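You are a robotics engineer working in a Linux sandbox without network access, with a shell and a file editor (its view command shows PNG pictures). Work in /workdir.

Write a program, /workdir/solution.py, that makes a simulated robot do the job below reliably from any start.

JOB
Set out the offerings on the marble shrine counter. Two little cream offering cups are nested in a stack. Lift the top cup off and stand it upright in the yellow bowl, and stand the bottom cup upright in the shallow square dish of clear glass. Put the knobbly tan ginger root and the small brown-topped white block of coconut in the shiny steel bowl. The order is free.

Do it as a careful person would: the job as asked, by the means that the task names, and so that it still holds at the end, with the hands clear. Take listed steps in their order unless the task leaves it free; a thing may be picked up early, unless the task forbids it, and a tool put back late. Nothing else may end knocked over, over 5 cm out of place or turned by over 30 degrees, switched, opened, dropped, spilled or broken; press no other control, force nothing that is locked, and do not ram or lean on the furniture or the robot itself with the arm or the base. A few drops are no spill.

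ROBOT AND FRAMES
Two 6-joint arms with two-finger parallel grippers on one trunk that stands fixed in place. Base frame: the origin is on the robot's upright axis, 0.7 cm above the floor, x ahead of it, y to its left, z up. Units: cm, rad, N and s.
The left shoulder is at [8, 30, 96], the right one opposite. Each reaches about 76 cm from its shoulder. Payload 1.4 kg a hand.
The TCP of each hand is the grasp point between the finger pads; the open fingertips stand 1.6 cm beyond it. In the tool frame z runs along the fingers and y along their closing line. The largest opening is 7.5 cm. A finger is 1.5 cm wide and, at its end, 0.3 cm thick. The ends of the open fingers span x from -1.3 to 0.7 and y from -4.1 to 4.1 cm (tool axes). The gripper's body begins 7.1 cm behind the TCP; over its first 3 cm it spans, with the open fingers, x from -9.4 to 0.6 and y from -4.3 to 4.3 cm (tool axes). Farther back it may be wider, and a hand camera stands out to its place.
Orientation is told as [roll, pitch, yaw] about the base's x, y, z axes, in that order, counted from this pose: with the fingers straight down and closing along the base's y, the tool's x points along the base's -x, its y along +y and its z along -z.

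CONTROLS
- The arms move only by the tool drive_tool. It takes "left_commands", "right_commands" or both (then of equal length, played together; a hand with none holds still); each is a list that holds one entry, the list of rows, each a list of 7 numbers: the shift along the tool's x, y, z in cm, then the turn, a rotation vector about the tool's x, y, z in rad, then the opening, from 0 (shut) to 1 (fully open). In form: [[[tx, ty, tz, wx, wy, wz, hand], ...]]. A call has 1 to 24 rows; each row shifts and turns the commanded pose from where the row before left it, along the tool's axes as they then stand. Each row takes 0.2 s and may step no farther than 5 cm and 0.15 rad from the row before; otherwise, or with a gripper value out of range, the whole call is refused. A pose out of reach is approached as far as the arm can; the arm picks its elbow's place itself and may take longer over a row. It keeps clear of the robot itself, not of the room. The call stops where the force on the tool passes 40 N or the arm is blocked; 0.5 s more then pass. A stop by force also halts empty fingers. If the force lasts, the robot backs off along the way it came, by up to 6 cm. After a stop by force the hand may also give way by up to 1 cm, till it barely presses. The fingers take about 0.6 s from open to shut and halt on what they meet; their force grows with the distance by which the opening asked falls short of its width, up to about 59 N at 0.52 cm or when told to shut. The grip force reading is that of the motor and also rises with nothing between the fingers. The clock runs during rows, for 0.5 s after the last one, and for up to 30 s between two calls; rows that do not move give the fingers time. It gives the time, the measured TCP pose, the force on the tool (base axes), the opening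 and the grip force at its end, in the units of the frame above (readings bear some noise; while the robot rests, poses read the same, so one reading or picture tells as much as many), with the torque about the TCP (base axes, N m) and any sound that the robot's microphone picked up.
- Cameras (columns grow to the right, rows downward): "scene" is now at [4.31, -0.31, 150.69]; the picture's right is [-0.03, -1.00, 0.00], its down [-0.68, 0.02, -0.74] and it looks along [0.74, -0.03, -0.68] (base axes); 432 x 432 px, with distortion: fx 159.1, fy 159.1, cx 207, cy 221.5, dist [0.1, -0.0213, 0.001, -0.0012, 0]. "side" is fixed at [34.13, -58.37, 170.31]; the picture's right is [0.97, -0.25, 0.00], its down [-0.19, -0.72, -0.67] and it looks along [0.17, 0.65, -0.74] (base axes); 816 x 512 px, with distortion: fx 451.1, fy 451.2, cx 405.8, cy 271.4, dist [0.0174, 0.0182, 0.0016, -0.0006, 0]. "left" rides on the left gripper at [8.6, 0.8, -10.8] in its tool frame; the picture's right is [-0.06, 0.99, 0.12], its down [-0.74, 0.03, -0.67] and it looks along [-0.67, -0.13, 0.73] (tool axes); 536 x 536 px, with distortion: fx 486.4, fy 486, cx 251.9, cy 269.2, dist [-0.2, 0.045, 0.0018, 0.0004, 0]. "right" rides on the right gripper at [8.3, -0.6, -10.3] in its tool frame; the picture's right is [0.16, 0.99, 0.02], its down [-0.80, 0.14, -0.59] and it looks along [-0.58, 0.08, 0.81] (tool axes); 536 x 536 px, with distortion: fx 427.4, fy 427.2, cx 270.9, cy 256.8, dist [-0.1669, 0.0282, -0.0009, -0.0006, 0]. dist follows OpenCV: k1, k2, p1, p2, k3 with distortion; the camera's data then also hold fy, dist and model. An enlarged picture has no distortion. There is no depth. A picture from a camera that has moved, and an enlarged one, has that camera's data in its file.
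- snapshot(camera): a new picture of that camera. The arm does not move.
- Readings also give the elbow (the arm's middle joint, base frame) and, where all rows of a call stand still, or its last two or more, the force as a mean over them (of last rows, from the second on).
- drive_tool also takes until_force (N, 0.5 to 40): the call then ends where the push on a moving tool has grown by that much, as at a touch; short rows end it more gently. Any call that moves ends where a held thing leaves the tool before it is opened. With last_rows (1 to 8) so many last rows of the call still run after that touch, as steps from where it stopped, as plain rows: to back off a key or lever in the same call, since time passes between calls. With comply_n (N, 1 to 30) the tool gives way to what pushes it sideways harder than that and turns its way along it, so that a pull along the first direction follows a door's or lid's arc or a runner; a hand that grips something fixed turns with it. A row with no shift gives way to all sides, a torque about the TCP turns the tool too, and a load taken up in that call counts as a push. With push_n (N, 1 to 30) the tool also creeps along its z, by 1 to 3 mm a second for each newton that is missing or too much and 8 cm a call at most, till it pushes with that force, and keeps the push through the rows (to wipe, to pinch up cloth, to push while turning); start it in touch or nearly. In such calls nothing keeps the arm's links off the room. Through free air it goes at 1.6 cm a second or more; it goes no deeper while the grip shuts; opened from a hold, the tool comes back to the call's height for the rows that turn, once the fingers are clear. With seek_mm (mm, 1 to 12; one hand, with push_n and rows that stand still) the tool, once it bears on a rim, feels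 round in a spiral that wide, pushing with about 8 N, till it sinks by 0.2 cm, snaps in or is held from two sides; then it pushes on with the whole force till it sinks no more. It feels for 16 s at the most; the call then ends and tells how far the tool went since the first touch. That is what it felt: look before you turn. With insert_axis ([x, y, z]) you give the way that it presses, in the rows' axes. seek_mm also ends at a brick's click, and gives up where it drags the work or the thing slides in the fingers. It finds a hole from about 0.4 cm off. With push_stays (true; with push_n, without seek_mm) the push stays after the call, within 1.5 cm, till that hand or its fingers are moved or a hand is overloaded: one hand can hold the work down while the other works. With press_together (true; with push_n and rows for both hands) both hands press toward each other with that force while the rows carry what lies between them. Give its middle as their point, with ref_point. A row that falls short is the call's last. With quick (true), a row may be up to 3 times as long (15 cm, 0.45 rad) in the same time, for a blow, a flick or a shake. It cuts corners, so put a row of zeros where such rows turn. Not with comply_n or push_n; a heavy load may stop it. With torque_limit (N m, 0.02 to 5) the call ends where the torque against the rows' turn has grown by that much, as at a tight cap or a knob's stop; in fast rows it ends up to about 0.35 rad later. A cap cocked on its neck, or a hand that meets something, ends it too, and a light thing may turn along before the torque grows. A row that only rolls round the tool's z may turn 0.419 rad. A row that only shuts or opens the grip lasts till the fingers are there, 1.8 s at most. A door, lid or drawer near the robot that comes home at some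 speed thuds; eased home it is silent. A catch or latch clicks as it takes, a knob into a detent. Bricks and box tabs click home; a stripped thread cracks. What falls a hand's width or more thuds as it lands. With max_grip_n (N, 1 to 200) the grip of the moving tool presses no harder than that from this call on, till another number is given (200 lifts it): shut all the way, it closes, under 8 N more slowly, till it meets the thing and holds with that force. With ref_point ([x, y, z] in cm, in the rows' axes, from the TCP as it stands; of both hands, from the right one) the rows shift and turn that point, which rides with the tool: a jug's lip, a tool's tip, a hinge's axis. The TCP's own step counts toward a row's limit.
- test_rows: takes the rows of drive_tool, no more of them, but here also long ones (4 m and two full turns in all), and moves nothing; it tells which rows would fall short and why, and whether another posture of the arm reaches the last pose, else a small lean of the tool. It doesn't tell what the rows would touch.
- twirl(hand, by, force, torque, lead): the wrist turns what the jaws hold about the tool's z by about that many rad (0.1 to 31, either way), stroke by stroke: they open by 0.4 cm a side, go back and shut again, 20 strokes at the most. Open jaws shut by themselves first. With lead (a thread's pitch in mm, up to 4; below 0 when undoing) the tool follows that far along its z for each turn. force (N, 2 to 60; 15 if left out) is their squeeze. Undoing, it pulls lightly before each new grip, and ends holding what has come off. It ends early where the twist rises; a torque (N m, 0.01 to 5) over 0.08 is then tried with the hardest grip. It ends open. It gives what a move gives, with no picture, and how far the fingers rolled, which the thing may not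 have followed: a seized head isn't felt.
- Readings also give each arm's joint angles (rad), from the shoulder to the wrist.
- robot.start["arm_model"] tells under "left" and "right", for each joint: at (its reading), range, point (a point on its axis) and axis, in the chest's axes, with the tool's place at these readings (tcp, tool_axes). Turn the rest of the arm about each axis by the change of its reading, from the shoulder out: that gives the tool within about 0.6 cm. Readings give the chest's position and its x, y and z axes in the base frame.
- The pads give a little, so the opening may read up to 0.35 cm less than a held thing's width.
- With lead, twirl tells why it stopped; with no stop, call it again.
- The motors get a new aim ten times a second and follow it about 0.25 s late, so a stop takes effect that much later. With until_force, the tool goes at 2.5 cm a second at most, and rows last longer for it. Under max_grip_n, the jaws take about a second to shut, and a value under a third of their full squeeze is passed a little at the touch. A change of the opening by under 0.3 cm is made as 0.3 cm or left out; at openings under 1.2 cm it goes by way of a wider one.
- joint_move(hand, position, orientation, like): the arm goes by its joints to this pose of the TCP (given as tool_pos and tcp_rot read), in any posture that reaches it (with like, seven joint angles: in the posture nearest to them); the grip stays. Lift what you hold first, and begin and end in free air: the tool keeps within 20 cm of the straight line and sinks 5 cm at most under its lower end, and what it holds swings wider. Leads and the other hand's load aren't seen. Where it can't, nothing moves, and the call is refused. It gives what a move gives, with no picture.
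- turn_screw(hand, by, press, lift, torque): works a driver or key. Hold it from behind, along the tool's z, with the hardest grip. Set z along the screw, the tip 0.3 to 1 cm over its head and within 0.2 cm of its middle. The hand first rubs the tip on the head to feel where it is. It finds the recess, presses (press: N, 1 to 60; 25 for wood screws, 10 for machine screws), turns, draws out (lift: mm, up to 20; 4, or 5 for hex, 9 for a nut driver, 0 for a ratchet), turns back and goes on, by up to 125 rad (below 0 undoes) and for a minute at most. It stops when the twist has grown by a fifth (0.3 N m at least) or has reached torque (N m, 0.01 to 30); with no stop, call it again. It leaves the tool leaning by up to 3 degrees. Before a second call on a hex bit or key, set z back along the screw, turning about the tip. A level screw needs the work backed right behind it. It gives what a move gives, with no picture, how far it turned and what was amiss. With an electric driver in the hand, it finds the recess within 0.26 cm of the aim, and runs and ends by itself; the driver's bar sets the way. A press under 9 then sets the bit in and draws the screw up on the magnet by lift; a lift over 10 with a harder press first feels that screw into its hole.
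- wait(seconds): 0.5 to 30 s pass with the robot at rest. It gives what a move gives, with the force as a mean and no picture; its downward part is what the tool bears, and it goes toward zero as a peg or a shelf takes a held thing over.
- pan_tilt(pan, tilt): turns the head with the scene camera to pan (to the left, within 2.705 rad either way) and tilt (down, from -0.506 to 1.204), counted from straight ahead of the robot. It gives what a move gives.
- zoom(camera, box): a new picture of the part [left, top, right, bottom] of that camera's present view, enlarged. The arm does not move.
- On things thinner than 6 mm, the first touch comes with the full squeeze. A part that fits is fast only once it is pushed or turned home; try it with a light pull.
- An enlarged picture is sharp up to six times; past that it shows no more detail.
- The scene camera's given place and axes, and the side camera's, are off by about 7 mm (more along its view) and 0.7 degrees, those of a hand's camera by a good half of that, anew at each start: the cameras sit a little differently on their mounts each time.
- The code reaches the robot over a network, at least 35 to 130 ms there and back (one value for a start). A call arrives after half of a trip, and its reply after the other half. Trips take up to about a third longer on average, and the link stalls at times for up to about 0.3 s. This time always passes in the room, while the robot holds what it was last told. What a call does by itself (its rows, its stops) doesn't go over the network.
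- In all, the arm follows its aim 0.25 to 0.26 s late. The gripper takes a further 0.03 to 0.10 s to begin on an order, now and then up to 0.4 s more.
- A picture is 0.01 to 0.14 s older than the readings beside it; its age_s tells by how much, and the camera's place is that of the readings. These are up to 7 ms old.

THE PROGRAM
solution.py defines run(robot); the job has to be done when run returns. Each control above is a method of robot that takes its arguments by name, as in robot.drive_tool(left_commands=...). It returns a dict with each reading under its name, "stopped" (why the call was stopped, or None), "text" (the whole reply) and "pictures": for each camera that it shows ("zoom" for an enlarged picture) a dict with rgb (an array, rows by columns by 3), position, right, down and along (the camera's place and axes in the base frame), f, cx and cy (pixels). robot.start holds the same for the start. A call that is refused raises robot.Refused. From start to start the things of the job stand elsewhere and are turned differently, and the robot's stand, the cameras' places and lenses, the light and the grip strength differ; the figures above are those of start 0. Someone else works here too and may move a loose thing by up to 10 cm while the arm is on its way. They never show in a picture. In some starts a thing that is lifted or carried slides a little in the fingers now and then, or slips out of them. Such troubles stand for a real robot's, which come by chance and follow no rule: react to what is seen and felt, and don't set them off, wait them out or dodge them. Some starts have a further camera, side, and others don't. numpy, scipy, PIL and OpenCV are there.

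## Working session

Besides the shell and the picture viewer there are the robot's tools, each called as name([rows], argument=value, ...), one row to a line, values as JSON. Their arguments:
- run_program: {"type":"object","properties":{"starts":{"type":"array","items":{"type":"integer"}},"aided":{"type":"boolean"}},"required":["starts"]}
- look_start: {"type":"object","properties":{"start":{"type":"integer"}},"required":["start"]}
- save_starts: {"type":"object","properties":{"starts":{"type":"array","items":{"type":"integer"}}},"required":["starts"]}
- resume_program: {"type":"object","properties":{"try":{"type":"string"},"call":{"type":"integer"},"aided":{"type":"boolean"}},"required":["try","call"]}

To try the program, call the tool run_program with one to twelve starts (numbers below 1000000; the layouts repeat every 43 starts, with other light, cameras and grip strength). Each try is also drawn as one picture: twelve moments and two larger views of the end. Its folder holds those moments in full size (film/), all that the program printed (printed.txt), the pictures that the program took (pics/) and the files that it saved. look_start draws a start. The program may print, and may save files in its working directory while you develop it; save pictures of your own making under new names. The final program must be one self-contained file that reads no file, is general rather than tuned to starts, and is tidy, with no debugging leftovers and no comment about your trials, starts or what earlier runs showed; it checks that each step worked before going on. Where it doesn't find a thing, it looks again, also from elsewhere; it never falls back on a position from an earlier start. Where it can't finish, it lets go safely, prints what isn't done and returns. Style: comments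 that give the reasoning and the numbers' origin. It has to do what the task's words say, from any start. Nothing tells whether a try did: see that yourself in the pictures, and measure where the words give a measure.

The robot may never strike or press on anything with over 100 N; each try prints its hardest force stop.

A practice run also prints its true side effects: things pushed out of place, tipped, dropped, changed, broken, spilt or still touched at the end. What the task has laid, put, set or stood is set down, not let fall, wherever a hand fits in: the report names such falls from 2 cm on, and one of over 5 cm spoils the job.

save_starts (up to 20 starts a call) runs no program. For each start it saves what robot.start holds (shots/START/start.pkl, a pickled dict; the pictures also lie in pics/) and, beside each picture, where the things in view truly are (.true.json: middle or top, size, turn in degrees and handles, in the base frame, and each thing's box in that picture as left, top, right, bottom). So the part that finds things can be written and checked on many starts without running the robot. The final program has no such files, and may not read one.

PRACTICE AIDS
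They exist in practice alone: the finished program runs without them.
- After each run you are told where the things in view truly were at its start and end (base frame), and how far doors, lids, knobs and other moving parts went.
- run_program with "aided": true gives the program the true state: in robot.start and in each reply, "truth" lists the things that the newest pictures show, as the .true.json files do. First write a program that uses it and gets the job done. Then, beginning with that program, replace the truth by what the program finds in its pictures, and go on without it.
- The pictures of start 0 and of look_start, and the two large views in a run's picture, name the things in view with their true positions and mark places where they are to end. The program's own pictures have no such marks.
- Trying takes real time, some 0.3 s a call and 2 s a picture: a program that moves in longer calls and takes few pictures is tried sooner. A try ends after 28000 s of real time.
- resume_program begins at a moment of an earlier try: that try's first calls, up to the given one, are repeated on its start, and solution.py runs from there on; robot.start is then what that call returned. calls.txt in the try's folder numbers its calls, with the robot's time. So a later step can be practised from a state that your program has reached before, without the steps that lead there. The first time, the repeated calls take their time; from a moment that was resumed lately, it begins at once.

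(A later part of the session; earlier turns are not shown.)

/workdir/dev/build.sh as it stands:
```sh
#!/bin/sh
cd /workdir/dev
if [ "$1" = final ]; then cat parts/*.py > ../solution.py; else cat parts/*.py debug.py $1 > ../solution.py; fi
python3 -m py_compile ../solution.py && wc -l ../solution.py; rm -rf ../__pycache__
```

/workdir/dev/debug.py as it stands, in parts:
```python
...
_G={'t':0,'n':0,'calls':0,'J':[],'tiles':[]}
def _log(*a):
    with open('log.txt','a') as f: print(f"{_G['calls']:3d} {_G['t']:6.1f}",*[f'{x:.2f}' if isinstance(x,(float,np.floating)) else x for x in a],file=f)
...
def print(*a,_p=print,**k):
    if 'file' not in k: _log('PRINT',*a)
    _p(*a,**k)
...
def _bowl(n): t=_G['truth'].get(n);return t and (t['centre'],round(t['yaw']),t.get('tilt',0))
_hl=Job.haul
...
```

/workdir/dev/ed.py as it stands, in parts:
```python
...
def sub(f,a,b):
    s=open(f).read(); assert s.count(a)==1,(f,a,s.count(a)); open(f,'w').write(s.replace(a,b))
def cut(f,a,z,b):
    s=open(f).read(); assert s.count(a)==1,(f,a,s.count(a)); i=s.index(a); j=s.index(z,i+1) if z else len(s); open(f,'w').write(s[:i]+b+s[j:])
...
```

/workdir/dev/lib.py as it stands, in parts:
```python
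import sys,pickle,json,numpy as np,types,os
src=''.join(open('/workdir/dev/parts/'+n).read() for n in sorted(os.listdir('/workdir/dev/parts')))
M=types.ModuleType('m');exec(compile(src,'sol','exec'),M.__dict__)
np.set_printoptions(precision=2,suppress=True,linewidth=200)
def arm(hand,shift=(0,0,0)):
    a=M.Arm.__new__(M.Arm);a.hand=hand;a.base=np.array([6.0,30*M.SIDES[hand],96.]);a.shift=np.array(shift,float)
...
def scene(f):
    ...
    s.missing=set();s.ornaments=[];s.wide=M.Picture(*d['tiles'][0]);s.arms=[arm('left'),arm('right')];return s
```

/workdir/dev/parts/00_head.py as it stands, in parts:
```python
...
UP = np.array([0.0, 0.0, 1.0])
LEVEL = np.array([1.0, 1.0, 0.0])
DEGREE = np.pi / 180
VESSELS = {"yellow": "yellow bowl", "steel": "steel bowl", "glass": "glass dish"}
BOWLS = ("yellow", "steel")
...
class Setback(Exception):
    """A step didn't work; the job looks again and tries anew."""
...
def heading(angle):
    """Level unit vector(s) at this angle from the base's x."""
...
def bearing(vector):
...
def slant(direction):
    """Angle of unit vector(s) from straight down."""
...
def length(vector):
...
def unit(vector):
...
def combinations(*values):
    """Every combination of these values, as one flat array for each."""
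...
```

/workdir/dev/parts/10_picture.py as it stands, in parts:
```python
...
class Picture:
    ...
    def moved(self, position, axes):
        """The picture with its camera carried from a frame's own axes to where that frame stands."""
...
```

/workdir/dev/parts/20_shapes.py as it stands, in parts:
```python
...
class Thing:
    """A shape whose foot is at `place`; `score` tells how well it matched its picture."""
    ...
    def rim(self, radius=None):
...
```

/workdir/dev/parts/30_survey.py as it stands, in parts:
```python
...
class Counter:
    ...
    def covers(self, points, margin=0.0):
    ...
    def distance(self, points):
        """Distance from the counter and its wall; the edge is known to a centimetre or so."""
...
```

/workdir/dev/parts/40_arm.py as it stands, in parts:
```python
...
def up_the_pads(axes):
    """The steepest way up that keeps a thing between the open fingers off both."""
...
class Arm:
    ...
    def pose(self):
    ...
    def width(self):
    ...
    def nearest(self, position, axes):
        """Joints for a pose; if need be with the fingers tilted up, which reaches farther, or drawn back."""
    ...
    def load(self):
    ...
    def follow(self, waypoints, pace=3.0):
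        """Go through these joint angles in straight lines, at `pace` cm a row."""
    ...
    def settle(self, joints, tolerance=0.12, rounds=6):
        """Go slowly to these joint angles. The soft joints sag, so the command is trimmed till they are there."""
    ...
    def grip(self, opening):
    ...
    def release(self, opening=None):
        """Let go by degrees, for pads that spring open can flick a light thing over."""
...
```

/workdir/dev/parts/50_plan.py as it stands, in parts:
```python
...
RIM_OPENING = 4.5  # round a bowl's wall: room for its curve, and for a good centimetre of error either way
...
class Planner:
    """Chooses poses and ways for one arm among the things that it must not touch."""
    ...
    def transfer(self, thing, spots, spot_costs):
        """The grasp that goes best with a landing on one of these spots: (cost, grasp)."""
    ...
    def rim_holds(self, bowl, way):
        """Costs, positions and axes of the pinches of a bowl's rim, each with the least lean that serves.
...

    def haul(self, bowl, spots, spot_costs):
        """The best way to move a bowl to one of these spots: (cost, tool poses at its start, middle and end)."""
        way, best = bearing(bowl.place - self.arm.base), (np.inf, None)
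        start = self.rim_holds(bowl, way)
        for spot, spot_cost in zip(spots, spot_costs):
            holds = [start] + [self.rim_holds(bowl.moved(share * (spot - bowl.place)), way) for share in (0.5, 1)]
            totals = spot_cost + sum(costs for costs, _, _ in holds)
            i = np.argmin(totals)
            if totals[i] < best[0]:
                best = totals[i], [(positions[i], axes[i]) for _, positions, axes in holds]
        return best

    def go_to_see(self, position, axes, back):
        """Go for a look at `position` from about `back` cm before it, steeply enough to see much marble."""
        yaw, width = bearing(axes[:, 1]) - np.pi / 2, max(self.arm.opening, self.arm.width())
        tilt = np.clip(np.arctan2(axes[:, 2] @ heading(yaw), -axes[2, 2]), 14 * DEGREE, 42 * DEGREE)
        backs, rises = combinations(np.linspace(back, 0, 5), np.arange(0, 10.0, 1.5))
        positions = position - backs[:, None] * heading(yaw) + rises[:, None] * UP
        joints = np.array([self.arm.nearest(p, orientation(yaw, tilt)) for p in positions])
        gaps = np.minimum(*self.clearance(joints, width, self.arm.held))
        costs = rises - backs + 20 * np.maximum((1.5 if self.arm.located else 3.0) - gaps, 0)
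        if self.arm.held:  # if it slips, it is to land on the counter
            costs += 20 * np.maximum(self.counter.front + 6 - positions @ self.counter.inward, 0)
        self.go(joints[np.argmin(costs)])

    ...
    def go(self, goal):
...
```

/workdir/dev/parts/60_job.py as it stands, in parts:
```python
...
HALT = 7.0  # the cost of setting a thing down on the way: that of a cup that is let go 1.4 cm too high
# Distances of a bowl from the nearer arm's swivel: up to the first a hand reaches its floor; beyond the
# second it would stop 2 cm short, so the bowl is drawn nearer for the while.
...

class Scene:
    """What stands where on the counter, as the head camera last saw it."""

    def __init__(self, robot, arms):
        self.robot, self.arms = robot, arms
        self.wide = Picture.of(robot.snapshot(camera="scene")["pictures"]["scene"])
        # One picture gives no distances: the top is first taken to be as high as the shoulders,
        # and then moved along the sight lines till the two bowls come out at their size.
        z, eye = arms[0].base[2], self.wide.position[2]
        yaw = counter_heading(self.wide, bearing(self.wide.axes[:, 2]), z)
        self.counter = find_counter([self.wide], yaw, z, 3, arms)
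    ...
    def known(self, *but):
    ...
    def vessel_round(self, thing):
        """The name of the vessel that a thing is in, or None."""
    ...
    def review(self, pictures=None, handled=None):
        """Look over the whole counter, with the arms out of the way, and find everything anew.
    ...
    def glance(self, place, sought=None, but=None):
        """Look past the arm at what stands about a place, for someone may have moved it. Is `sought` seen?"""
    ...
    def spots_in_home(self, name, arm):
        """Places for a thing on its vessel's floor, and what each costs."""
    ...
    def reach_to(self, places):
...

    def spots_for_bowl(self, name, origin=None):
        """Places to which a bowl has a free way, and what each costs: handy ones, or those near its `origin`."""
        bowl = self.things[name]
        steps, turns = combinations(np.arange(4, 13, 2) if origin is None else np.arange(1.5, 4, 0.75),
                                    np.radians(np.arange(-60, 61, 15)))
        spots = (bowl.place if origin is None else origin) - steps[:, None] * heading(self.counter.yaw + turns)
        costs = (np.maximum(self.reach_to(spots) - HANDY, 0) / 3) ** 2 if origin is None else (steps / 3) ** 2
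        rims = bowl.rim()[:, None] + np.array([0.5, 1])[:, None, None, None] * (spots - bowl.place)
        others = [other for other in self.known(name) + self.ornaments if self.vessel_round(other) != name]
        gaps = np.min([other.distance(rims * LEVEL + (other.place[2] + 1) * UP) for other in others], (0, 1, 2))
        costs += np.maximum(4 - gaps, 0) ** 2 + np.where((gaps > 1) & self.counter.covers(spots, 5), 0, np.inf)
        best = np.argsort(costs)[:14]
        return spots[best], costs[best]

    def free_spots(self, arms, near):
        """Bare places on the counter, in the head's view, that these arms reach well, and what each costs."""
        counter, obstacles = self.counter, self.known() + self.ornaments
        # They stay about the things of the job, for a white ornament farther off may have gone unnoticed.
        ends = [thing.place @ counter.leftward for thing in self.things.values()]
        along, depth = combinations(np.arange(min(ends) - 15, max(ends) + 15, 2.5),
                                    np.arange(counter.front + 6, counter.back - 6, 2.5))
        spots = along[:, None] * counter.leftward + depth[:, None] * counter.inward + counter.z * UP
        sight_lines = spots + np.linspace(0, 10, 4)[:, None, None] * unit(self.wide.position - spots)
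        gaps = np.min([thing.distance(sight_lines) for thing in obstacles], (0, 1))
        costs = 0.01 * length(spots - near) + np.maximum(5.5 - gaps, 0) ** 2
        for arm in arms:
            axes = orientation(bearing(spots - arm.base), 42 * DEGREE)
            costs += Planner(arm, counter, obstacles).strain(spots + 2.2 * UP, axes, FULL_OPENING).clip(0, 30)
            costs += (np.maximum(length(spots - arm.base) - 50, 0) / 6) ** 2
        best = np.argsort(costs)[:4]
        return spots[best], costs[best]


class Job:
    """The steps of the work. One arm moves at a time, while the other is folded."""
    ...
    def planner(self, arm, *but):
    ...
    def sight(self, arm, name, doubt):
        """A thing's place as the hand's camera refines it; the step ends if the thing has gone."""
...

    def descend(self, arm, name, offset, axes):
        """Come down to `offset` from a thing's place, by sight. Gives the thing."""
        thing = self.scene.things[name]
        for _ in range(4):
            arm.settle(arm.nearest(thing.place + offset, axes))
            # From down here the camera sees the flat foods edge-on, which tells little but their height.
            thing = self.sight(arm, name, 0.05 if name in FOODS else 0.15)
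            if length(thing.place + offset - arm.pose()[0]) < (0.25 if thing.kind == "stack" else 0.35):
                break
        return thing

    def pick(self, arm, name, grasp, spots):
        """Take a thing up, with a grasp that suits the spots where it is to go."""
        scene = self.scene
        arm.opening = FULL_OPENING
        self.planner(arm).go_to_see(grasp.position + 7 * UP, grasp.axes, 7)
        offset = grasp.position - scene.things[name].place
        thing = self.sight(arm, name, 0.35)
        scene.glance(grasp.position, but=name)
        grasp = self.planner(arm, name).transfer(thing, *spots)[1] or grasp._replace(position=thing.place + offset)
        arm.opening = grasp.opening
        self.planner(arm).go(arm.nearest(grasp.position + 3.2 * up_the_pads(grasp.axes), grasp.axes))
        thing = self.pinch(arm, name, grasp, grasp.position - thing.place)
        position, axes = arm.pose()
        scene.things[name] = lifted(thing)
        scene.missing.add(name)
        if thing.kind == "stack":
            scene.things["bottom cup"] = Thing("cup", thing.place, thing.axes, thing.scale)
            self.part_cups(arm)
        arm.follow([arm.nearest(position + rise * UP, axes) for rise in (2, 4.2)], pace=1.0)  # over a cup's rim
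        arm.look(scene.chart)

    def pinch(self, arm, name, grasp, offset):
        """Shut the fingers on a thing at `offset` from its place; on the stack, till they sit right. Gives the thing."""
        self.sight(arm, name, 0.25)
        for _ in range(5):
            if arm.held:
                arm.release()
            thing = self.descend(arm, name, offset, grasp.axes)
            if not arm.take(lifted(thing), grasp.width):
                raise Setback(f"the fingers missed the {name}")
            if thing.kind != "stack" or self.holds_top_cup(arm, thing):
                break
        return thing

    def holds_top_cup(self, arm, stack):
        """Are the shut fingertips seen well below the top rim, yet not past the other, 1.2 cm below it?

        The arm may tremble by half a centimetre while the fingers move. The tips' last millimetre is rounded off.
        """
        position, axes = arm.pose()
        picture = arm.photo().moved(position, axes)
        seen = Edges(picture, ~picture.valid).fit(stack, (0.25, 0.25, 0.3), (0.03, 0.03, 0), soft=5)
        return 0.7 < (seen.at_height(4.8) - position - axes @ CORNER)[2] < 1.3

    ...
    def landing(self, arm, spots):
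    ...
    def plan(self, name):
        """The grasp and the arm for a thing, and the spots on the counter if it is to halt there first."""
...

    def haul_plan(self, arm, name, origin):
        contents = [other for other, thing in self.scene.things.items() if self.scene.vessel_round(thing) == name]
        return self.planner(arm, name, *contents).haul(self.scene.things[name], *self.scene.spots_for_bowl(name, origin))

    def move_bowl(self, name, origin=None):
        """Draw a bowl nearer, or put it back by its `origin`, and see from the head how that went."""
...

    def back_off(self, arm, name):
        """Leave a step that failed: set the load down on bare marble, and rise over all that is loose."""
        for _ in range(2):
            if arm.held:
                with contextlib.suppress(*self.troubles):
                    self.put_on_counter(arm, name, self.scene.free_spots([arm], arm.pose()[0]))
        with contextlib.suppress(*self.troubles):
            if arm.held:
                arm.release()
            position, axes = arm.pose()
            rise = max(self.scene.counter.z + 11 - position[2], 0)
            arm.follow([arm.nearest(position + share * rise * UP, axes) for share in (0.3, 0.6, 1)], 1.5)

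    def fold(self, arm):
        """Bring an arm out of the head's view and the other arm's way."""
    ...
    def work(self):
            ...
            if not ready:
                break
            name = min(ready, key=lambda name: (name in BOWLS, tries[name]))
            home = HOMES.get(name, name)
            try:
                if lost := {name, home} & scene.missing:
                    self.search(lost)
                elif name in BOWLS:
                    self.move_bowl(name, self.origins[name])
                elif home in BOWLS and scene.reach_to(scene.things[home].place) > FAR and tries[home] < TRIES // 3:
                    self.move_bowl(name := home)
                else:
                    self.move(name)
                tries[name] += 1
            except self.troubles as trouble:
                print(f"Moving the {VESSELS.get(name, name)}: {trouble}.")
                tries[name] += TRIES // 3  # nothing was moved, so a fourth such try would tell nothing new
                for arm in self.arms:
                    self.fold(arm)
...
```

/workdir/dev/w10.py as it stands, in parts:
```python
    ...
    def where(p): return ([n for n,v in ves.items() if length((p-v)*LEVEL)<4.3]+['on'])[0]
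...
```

```bash
cd /workdir/runs; ls 076_start42/film 076_start85/film; python3 -c "
from PIL import Image
fs=['076_start42/h014.jpg','076_start42/h022.jpg','076_start42/h035.jpg','076_start85/h022.jpg','076_start128/h016.jpg','076_start85/h096.jpg']
ims=[Image.open(f) for f in fs]
W=Image.new('RGB',(536*3,536*2))
for k,i in enumerate(ims): W.paste(i.resize((536,536)),(536*(k%3),536*(k//3)))
W.save('/tmp/m.png')"; grep "settle" 076_start42/log.txt | head -8;  grep "settle" 076_start85/log.txt | head -1; grep "settle" 076_start128/log.txt | head -1;  grep "settle" 076_start171/log.txt | head -1
```

```text
076_start42/film:
00_0s.png
01_11s.png
02_53s.png
03_65s.png
04_72s.png
05_75s.png
06_79s.png
07_83s.png
08_86s.png
09_95s.png
10_120s.png
11_141s.png

076_start85/film:
00_0s.png
01_10s.png
02_56s.png
03_75s.png
04_91s.png
05_110s.png
06_155s.png
07_161s.png
08_164s.png
09_169s.png
10_173s.png
11_184s.png
 21   51.8   settle [ 0.23  0.13 -0.31] trim [  1  -7  21 -23   5   1] F [15.1, -5.9, 1.0]
 26   55.6   settle [ 0.03 -0.08  0.11] trim [ -2 -23  21 -15   5  -8] F [0.7, -0.8, -1.1]
 31   59.1   settle [0.07 0.05 0.04] trim [  3 -10  31 -18   1   0] F [0.9, 0.0, 1.5]
 34   61.4   settle [ 0.   -0.05 -0.04] trim [ -2 -11   4  -3   7   0] F [13.8, -5.6, 1.3]
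 54   76.0   settle [ 0.06 -0.07  0.36] trim [ 4  2 12 -1  6 -5] F [-2.0, -0.5, 1.8]
 97  113.3   settle [0.03 0.04 0.06] trim [ 2  5  1 -2  1  5] F [0.3, -0.9, 2.3]
 21   53.6   settle [ 0.05 -0.06  0.12] trim [ -3  -2 -16   0   4   0] F [7.6, -3.4, 1.5]
 15   49.7   settle [-0.04  0.07  0.11] trim [0 0 0 0 0 0] F [3.6, -2.6, 0.6]
 16   50.8   settle [-0.07 -0.02 -0.09] trim [  3  14 -19  17  -6   5] F [-15.8, 5.4, -2.4]
```

View /tmp/m.png

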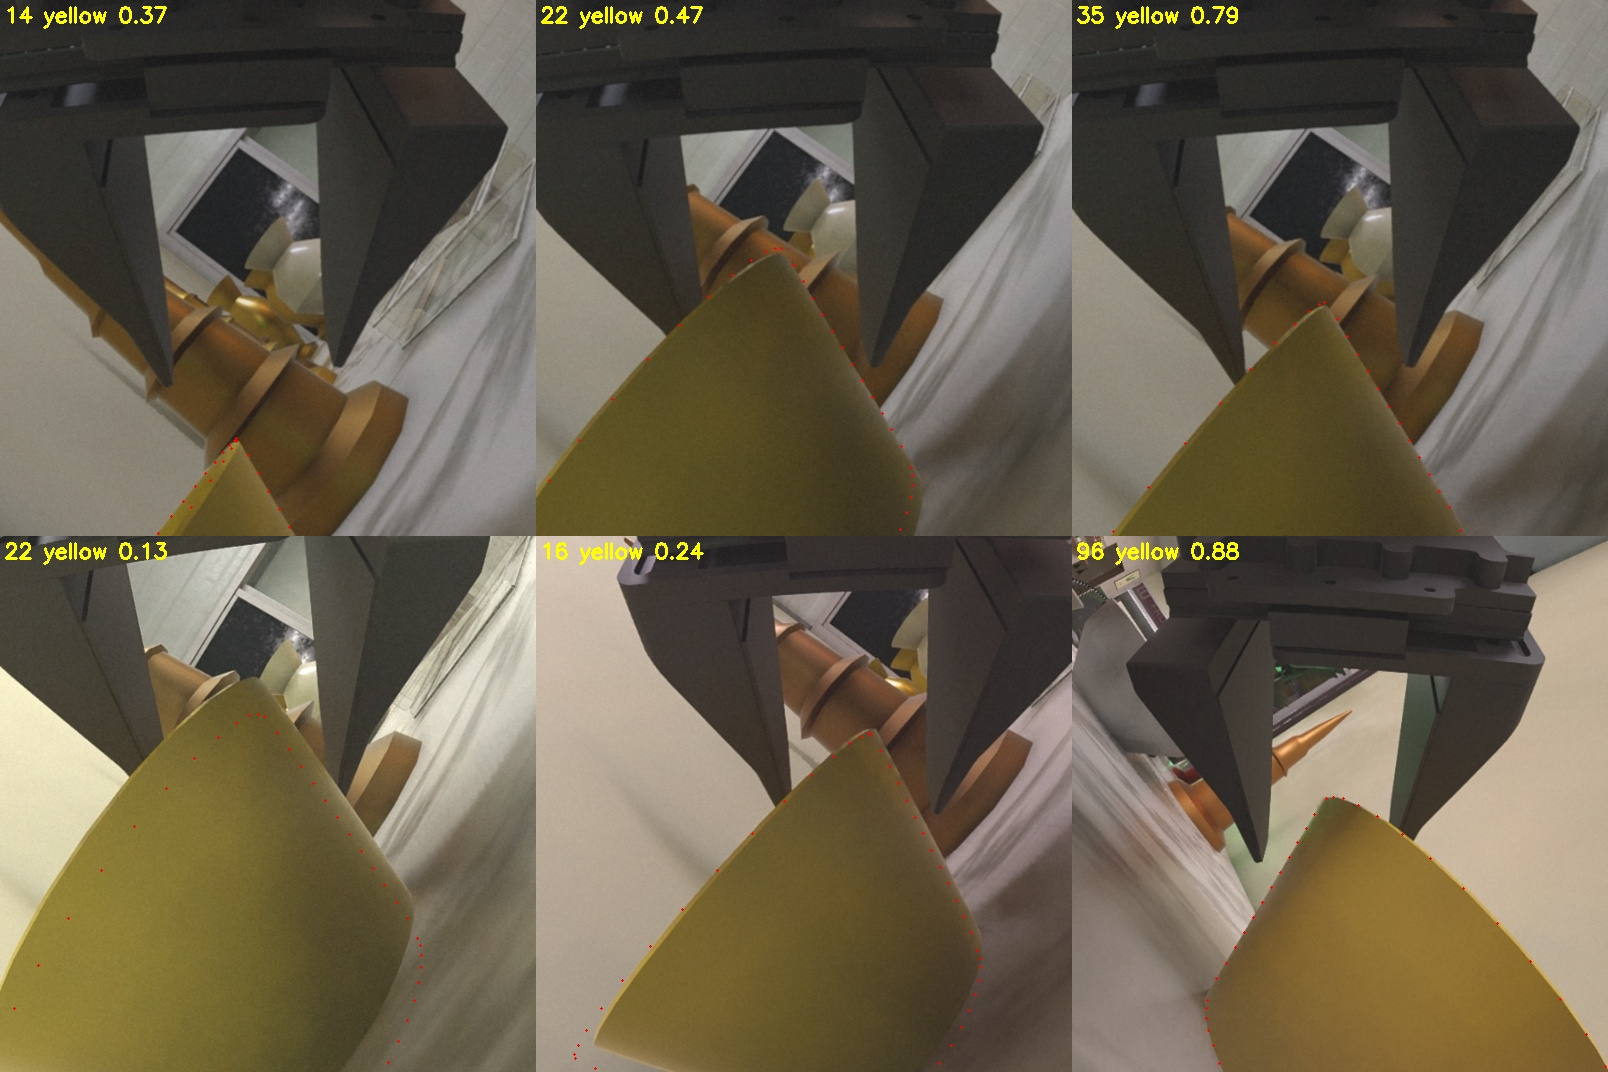

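View /workdir/runs/076_start42/film.png

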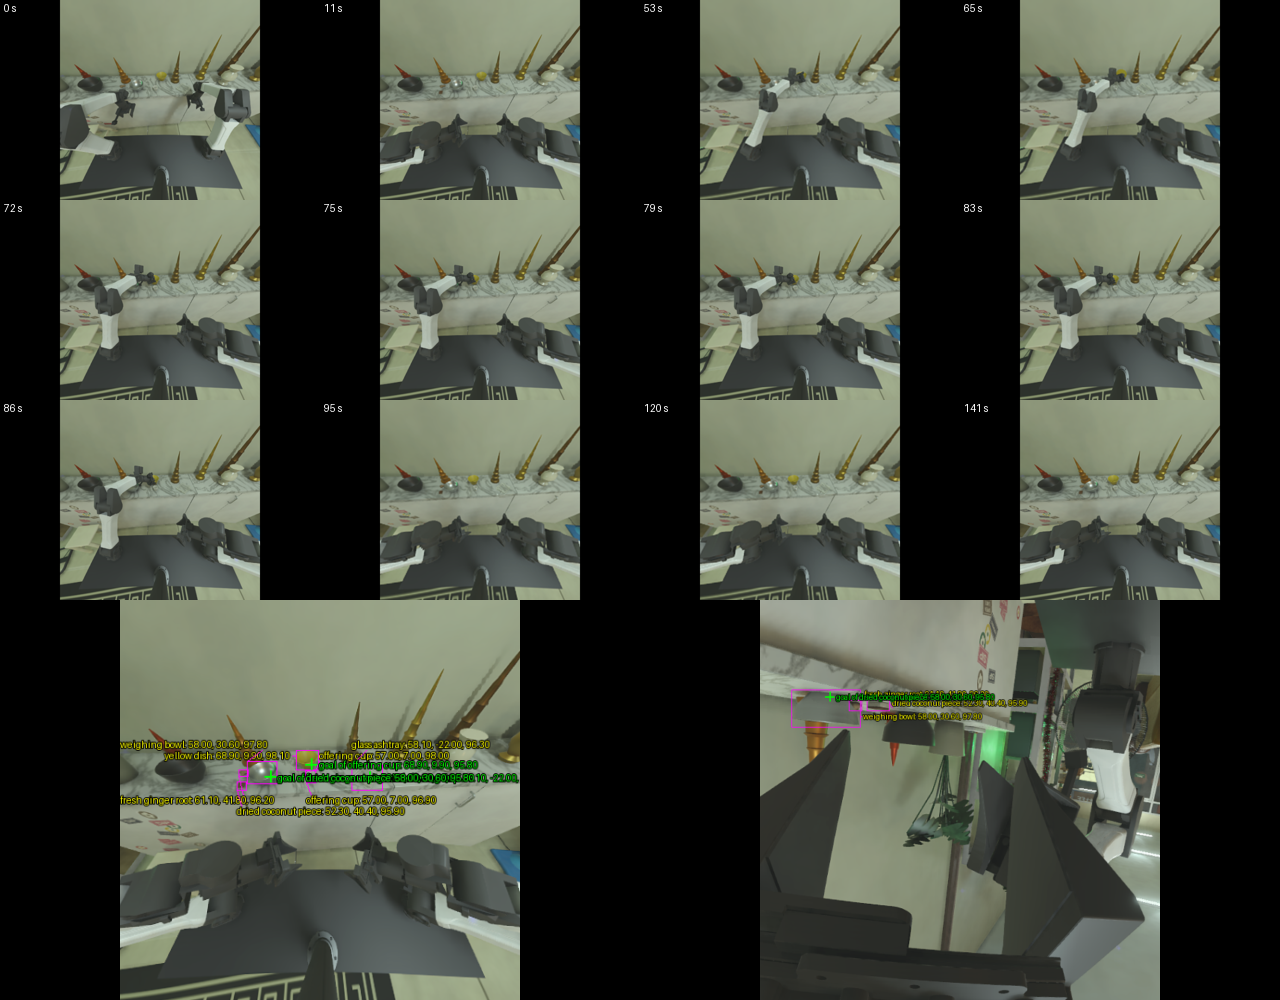

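```bash
cd /workdir/dev; cat t16.py; sed -n 1,60p parts/20_shapes.py | grep -n "yellow\|steel\|def \|class " ; grep -n "yellow\|steel" parts/20_shapes.py; grep -h "landing" ../runs/0[67]*_start{11,14,20,23,54,57,63,66,97,100,106,109}/log.txt 2>/dev/null | head -0
```

```text
from lib import *
import glob,time
D=M.DEGREE
last={}
for d in sorted(glob.glob('/workdir/runs/*_start*')):
    fs=sorted(glob.glob(d+'/tiles*.pkl'))
    if len(fs)>2 and 'coconut' in pickle.load(open(fs[1],'rb'))['things']: last[int(d.split('start')[1].split('_')[0])%43]=fs[1]
def desc(c,poses,b):
    if not poses: return 'none'
    fl=23 if b.kind=='yellow' else 9
    return f"{c:.1f} step {(poses[-1][0]-poses[0][0])[:2]} slant {M.slant(poses[-1][1][:,2])/D:.0f} leans {[round(abs(np.arcsin(R[2,1]))/D-fl) for p,R in poses]}"
for k in sorted(last):
  for n in M.BOWLS:
    s=scene(last[k]);j=M.Job.__new__(M.Job);j.scene=s;j.arms=s.arms
    if k==42: s.arms[0].shift=np.array([-2.,0,0])
    b=s.things[n];r=s.reach_to(b.place)
    if r<70: continue
    t=time.time();pl=[j.haul_plan(a,n,None) for a in s.arms];t=time.time()-t
    i=int(np.argmin([p[0] for p in pl]));c,poses=pl[i];txt='lr'[i]+' '+desc(c,poses,b)
    if poses:
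        s.things[n]=b.moved((poses[-1][0]-poses[0][0])*M.LEVEL);txt+=f' -> {s.reach_to(s.things[n].place):.0f}'
        s.missing={'top cup','ginger','coconut'}
        pl=[j.haul_plan(a,n,b.place) for a in s.arms];i=int(np.argmin([p[0] for p in pl]));txt+=' | back '+'lr'[i]+' '+desc(*pl[i],b)
    print(k,n,f'{r:.1f}',txt,f'{t:.0f}s',flush=True)
3:class Shape:
11:    def __init__(self, wall, hollow=(), rings=(), arcs=(), spine=0.0, square=False):
18:    def ring(self, radius, height, count=44):
25:    def surface(self):
29:    def depths(self):
37:    def radii(self, points):
42:    def outline(self, eyes):
59:    def flanks(self, eyes):
105:    "yellow": Shape([(3.42, 0), (5.98, 6.15)], hollow=[(0, 0.7), (2.8, 0.7), (5.3, 6.15)],
107:    "steel": Shape([(3.4, 0), (4.65, 1.5), (6.1, 3.35), (6.45, 5.6)],
126:LOOKS = {"cup": ("plain", 0.3, 0.4), "stack": ("plain", 0.6, 0.37), "yellow": ("yellow", 0.6, 0.4),
127:         "steel": ("plain", 0.5, 0.38), "glass": ("plain", 0.6, 0.36), "coconut": ("brown", 0.3, 0.44),
```

```bash
cd /workdir/dev; cat > t17.py <<'EOF'
from lib import *
import glob,time,re
D=M.DEGREE
s=scene('/workdir/runs/076_start85/tiles009.pkl');a=s.arms[1]
b0=s.things['yellow'];st=s.things['top cup']
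cup=M.Thing('cup',np.array([55,-8,s.counter.z]))
print(s.counter.z)
for r in np.arange(64,77,1.0):
    u=M.unit((b0.place-a.base)*M.LEVEL);s.things['yellow']=b0.moved((a.base-b0.place)*M.LEVEL+r*u)
    p=M.Planner(a,s.counter,s.known('top cup')+s.ornaments);sp=s.spots_in_home('top cup',a)
    c,g=p.transfer(cup,*sp)
    if g: l=p.landing(g.held,g.width,*sp);print(r,round(c,1),'grasp',round(g.cost,1),'fall',round(l.fall,1),'tilt',round(M.slant(l.axes[:,2])/D))
    else: print(r,None)
EOF
python3 t17.py; cd ../runs; for d in 0[4-7]*_start*; do s=${d#*start}; s=${s%%_*}; k=$((s%43)); case $k in 11|14|20|23) [ -f $d/log.txt ] && echo "$d L$k $(grep -h 'landing' $d/log.txt | awk '{printf "%s ", $10}') | $(cat $d/printed.txt | tr '\n' ' ' | cut -c1-150)";; esac; done
```

```text
042_start100 L14 0.60 0.80 0.80 0.00 0.00 0.40 0.60 0.00 0.00  | 
042_start106 L20 1.40 1.40 0.00 0.00 0.00 0.00 1.60 1.60  | Moving the bottom cup: the bottom cup is no longer where it was. Moving the bottom cup: the bottom cup is no longer where it was. Moving the bottom cu
042_start109 L23 1.80 1.80 0.00 0.00 2.20 2.20 0.00 0.20  | 
042_start97 L11 0.80 1.00 0.00 2.00 2.20 0.00 0.00 0.00 0.00 0.00 0.00 0.00 0.00  | Moving the bottom cup: the load slipped out of the right hand. 
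043_start106 L20 1.60 1.60 0.00 0.00 0.00 0.00 0.00 0.00  | 
049_start97 L11  | 
050_start97 L11  | 
051_start97 L11 1.00 1.40 0.00 0.00 0.00 0.00 0.00 0.00 0.00 0.00 0.00 0.00 0.00 0.00 0.00 0.00 0.00 0.00 0.00 0.00 0.00 0.00 0.00 0.00 0.00 0.00 0.00 0.00 0.00  | Moving the bottom cup: the bottom cup is no longer where it was. 
052_start97 L11  | Traceback (most recent call last):   File "<frozen runpy>", line 203, in _run_module_as_main   File "<frozen runpy>", line 88, in _run_code   File "/o
053_start97 L11 1.40 1.60 0.00 0.00 0.00 0.00 0.00 0.00 0.00 0.00 0.00 0.00 0.00 0.00 0.00 0.00 0.00 0.00 0.00 0.00 0.00 0.00 0.00 0.00 0.00 0.00 0.00 0.00 0.00 0.00 0.00 0.00 0.00 0.00 0.00 0.00 0.00 0.00 0.00 0.00 0.00 0.00 0.00 0.00 0.00 0.00 0.00 0.00 0.00 0.00 0.00 0.00 0.00 0.00 0.00 0.00 0.00 0.00 0.00 0.00 0.00 0.00 0.00 0.00 0.00 0.00 0.00 0.00 0.00 0.00 0.00 0.00  | 
055_start183 L11  | 
058_start97 L11 1.20 1.20 2.00 2.00 0.00 0.00 0.00 0.00  | Moving the bottom cup: the bottom cup is no longer where it was. 
065_start57 L14 1.00 1.00  | 
065_start63 L20 1.60 1.60 1.60  | Traceback (most recent call last):
  File "/workdir/dev/t17.py", line 5, in <module>
    b0=s.things['yellow'];st=s.things['top cup']
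       ~~~~~~~~^^^^^^^^^^
KeyError: 'yellow'
```

```bash
cd /workdir/dev; sed -i 's/tiles009/tiles012/' t17.py; python3 t17.py
```

```text
94.08688820896381
64.0 8.7 grasp 7.5 fall 0.0 tilt 52
65.0 9.0 grasp 7.6 fall 0.0 tilt 54
66.0 9.8 grasp 7.6 fall 0.0 tilt 54
67.0 11.0 grasp 7.6 fall 0.2 tilt 57
68.0 11.5 grasp 7.6 fall 0.4 tilt 60
69.0 12.6 grasp 7.6 fall 0.6 tilt 62
70.0 14.0 grasp 7.7 fall 0.8 tilt 64
71.0 16.0 grasp 7.7 fall 1.0 tilt 67
72.0 17.4 grasp 7.7 fall 1.4 tilt 68
73.0 19.2 grasp 7.8 fall 1.6 tilt 70
74.0 23.0 grasp 7.7 fall 1.8 tilt 71
75.0 28.2 grasp 7.8 fall 3.0 tilt 76
76.0 38.6 grasp 7.8 fall 3.8 tilt 79
```

```bash
cd /workdir/dev; cat ed.py; cat > /tmp/e.py <<'EOF'
from ed import *
cut(J,"# Distances of a bowl from the nearer","\n\nclass Scene",'''# Distances of a bowl from the nearer arm's swivel. Up to the first a hand reaches its floor; from there it
# stops ever shorter, by 1.7 cm at the second. A bowl that stands still farther off is drawn nearer.
HANDY, FAR = 66.0, 73.5
ASTRAY = 4.6  # a bowl has to end within 5 cm of its place; this allows for the error of sight
''')
cut(J,"    def spots_for_bowl","    def free_spots",'''    def spots_for_bowl(self, name, origin, filled):
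        """Places to which a bowl has a free way, and what each costs: handy ones, or once `filled`, its own."""
        bowl = self.things[name]
        steps, turns = combinations((1, 2, 3) if filled else (3.8, 7, 10), np.radians(np.arange(-60, 61, 15)))
        spots = origin - steps[:, None] * heading(self.counter.yaw + turns)
        # From beyond ASTRAY it will have to be put back.
        costs = 1.0 * steps if filled else np.interp(self.reach_to(spots), (HANDY, FAR - 1, FAR + 5), (0, 7, 40))
        costs += HALT * (steps > ASTRAY)
        rims = bowl.rim()[:, None] + np.array([0.5, 1])[:, None, None, None] * (spots - bowl.place)
        others = [other for other in self.known(name) + self.ornaments if self.vessel_round(other) != name]
        gaps = np.min([other.distance(rims * LEVEL + (other.place[2] + 1) * UP) for other in others], (0, 1, 2))
        costs += np.maximum(4 - gaps, 0) ** 2 + np.where((gaps > 1) & self.counter.covers(spots, 5), 0, np.inf)
        best = np.argsort(costs)[:8]
        return spots[best], costs[best]

''')
cut(J,"    def descend","    def pick","")
cut(J,"    def pinch","    def holds_top_cup",open('old/parts_run072/60_job.py').read().split("    def pinch")[1].split("    def holds_top_cup")[0].join(["    def pinch",""]))
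cut(J,"    def haul_plan","    def back_off",'''    def move_bowl(self, name, filled):
        """Draw a bowl nearer, or put it back once it is `filled`, and see from the head how that went."""
        scene = self.scene
        origin = self.origins.get(name, scene.things[name].place)
        contents = [other for other, thing in scene.things.items() if scene.vessel_round(thing) == name]

        def option(arm):
            spots = scene.spots_for_bowl(name, origin, filled)
            return *self.planner(arm, name, *contents).haul(scene.things[name], *spots), arm

        _, poses, arm = min(map(option, self.arms), key=lambda plan: plan[0])
        if not poses:
            raise Setback("no hand gets at its rim")
        try:
            arm.opening = RIM_OPENING
            self.planner(arm).go_to_see(poses[0][0] + 4 * UP, poses[0][1], 15)  # from here it can point down
            self.sight(arm, name, 0.35)
            poses = option(arm)[1]  # only now is the hand's error known
            if not poses:
                raise Setback(f"the {arm.hand} hand doesn't get at its rim")
            self.planner(arm).go(arm.nearest(poses[0][0] + 4 * up_the_pads(poses[0][1]), poses[0][1]))
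            scene.glance(scene.things[name].place)
            self.origins[name] = origin
            self.haul(arm, poses)
            scene.things[name] = scene.things[name].moved((poses[-1][0] - poses[0][0]) * LEVEL)
        except self.troubles as trouble:
            print(f"Moving the {VESSELS[name]}: {trouble}.")
            self.back_off(arm, name)
        self.fold(arm)
        scene.review()

    def haul(self, arm, poses):
        """Pinch a bowl's rim at the first of these poses, and take it through the others a centimetre up."""
        arm.settle(arm.nearest(*poses[0]), 0.25, 3)
        try:
            arm.grip(0)
            if not 0.1 < arm.width() < 2:  # the wall and its curve keep the pads about half a centimetre apart
                raise Setback("the fingers missed its rim")
            arm.follow([arm.nearest(position + UP, axes) for position, axes in poses], pace=0.7)
            arm.settle(arm.nearest(*poses[-1]), 0.25, 3)
        finally:
            arm.release(RIM_OPENING)
            position, axes = arm.pose()
            arm.follow([arm.nearest(position + rise * up_the_pads(axes), axes) for rise in (2, 4)], pace=1.2)

''')
sub(J,"self.move_bowl(name, self.origins[name])","self.move_bowl(name, filled=True)")
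sub(J,"self.move_bowl(name := home)","self.move_bowl(name := home, filled=False)")
cut(L,"    def haul","    def go_to_see",'''    def haul(self, bowl, spots, spot_costs):
        """The best way to move a bowl to one of these spots: (cost, tool poses every 2 cm or less)."""
        way, best = bearing(bowl.place - self.arm.base), (np.inf, None)
        start = self.rim_holds(bowl, way)
        for spot, spot_cost in zip(spots, spot_costs):
            steps = np.linspace(0, spot - bowl.place, 2 + int(length(spot - bowl.place) / 2))[1:]
            holds = [start] + [self.rim_holds(bowl.moved(step), way) for step in steps]
            totals = spot_cost + 3 * np.mean([costs for costs, _, _ in holds], 0)
            i = np.argmin(totals)
            if totals[i] < best[0]:
                best = totals[i], [(positions[i], axes[i]) for _, positions, axes in holds]
        return best

''')
EOF
PYTHONPATH=. python3 /tmp/e.py; diff <(sed -n '/def pick/,/def holds_top/p' old/parts_run072/60_job.py) <(sed -n '/def pick/,/def holds_top/p' parts/60_job.py); sed -n 92,115p debug.py
```

```text
import os; os.chdir('/workdir/dev')
def sub(f,a,b):
    s=open(f).read(); assert s.count(a)==1,(f,a,s.count(a)); open(f,'w').write(s.replace(a,b))
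def cut(f,a,z,b):
    s=open(f).read(); assert s.count(a)==1,(f,a,s.count(a)); i=s.index(a); j=s.index(z,i+1) if z else len(s); open(f,'w').write(s[:i]+b+s[j:])
H,P,S,V,A,L,J=('parts/'+n for n in sorted(os.listdir('parts')))
11,12c11
<         along_pads = UP - grasp.axes[2, 1] * grasp.axes[:, 1]
<         self.planner(arm).go(arm.nearest(grasp.position + 3.2 * along_pads, grasp.axes))
---
>         self.planner(arm).go(arm.nearest(grasp.position + 3.2 * up_the_pads(grasp.axes), grasp.axes))
def print(*a,_p=print,**k):
    if 'file' not in k: _log('PRINT',*a)
    _p(*a,**k)
def run(robot):
    try: _run(_Spy(robot))
    except BaseException: _log(_tb.format_exc());raise
    finally: _pk.dump(_G['J'],open('joints.pkl','wb'));_log('end cpu',_tm.process_time(),'rss',__import__('resource').getrusage(0).ru_maxrss>>10)
def _bowl(n): t=_G['truth'].get(n);return t and (t['centre'],round(t['yaw']),t.get('tilt',0))
_hl=Job.haul
def _haul(s,arm,name,poses):
    _log('HAUL',arm.hand,name,'step',poses[-1][0]-poses[0][0],'offset',poses[0][0],'rolls',[round(np.arcsin(R[2,1])/DEGREE) for p,R in poses],_bowl(name))
    _G['haul']=name
    try: _hl(s,arm,name,poses)
    finally: _G['haul']=None
Job.haul=_haul
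def _hd(s,r,*a):
    if _G.get('haul') and _G['truth'] and s.opening<4.4:
        s.robot.snapshot(camera=s.hand);s.robot.snapshot(camera='scene');_log('   haul',s.opening,s.width(),s.pose()[0],_bowl(_G['haul']),_cups()[:1])
_wrap(Arm,'drive',_hd)
```

```bash
cd /workdir/dev; cat > /tmp/e.py <<'EOF'
from ed import *
cut('debug.py',"_hl=Job.haul","def _hd",'''_hl=Job.haul
def _haul(s,arm,poses):
    name=min(BOWLS,key=lambda n:length(s.scene.things[n].place-poses[0][0]))
    _log('HAUL',arm.hand,name,'step',poses[-1][0]-poses[0][0],'rolls',[round(np.arcsin(R[2,1])/DEGREE) for p,R in poses],_bowl(name),'reach',s.scene.reach_to(s.scene.things[name].place))
    _G['haul']=name
    try: _hl(s,arm,poses)
    finally: _G['haul']=None
Job.haul=_haul
''')
sub('debug.py',"s.opening<4.4:","s.opening<1.2:")
EOF
PYTHONPATH=. python3 /tmp/e.py; sh build.sh; cat > t16.py <<'EOF'
from lib import *
import glob,time
D=M.DEGREE
last={}
for d in sorted(glob.glob('/workdir/runs/0[0-6]*_start*')+glob.glob('/workdir/runs/07[0-4]*_start*')):
    fs=sorted(glob.glob(d+'/tiles*.pkl'))
    if len(fs)>2 and 'coconut' in pickle.load(open(fs[1],'rb'))['things']: last[int(d.split('start')[1].split('_')[0])%43]=fs[1]
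def desc(c,poses,b):
    if not poses: return 'none'
    fl=23 if b.kind=='yellow' else 9
    return f"{c:.1f} step {(poses[-1][0]-poses[0][0])[:2]} slant {M.slant(poses[-1][1][:,2])/D:.0f} leans {[round(abs(np.arcsin(R[2,1]))/D-fl) for p,R in poses]}"
for k in sorted(last):
  for n in M.BOWLS:
    s=scene(last[k]);j=M.Job.__new__(M.Job);j.scene=s;j.arms=s.arms
    if k==42: s.arms[0].shift=np.array([-2.,0,0])
    b=s.things[n];r=s.reach_to(b.place)
    if r<71: continue
    hp=lambda a,f: j.planner(a,n).haul(s.things[n],*s.spots_for_bowl(n,b.place,f))
    t=time.time();pl=[hp(a,False) for a in s.arms];t=time.time()-t
    i=int(np.argmin([p[0] for p in pl]));c,poses=pl[i];txt='lr'[i]+' '+desc(c,poses,b)
    if poses:
        s.things[n]=b.moved((poses[-1][0]-poses[0][0])*M.LEVEL);txt+=f' -> {s.reach_to(s.things[n].place):.0f}'
        s.missing={'top cup','ginger','coconut'}
        pl=[hp(a,True) for a in s.arms];i=int(np.argmin([p[0] for p in pl]));txt+=' | back '+'lr'[i]+' '+desc(*pl[i],b)
    print(k,n,f'{r:.1f}',txt,f'{t:.0f}s',flush=True)
EOF
python3 t16.py
```

```text
1991 ../solution.py
8 steel 72.0 r 3.7 step [-3.76 -0.74] slant 63 leans [12, 6, 0] -> 68 | back r 1.8 step [2.91 0.26] slant 65 leans [0, 6, 12] 0s
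11 yellow 71.9 r 2.4 step [-3.42 -1.65] slant 68 leans [0, 0, 0] -> 68 | back r 1.1 step [2.44 1.46] slant 68 leans [0, 0, 0] 1s
14 yellow 71.6 r 2.1 step [-3.42 -1.65] slant 68 leans [0, 0, 0] -> 68 | back r 1.0 step [2.52 1.22] slant 65 leans [0, 0, 0] 1s
16 steel 72.2 l 3.7 step [-3.63  1.28] slant 63 leans [12, 6, 0] -> 68 | back l 1.4 step [ 2.69 -1.  ] slant 64 leans [0, 0, 6] 0s
20 yellow 72.3 r 3.1 step [-3.07 -2.27] slant 68 leans [6, 0, 0] -> 69 | back r 1.1 step [2.14 1.91] slant 68 leans [0, 0, 0] 1s
22 steel 71.3 l 2.5 step [-3.7   0.98] slant 63 leans [12, 6, 0] -> 67 | back l 1.4 step [ 2.76 -0.71] slant 64 leans [0, 0, 6] 0s
23 yellow 72.5 r 3.4 step [-3.16 -2.15] slant 68 leans [6, 0, 0] -> 69 | back r 1.1 step [2.21 1.83] slant 68 leans [0, 0, 0] 1s
42 yellow 76.1 r 8.3 step [-9.45 -3.42] slant 68 leans [18, 12, 6, 0, 0, 0, 0] -> 66 | back r 1.7 step [8.52 3.19] slant 72 leans [0, 0, 0, 0, 6, 18] 1s
```

```bash
cd /workdir/dev; cat > /tmp/e.py <<'EOF'
from ed import *
cut(J,"# Distances of a bowl from the nearer","ASTRAY =",'''# Distances of a bowl from the nearer arm's swivel. Up to the first a hand reaches its floor; from there it
# stops ever shorter, and from the second on a load would fall by 1 to 4 cm, so the bowl is drawn nearer.
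HANDY, FAR = 66.0, 70.5
''')
sub(J,"costs = 1.0 * steps if filled else np.interp(self.reach_to(spots), (HANDY, FAR - 1, FAR + 5), (0, 7, 40))",
"costs = 0.1 * steps if filled else np.interp(self.reach_to(spots), (HANDY, FAR - 0.5, FAR + 9), (0, 4, 90))")
EOF
PYTHONPATH=. python3 /tmp/e.py; sh build.sh
```

```text
1991 ../solution.py
```

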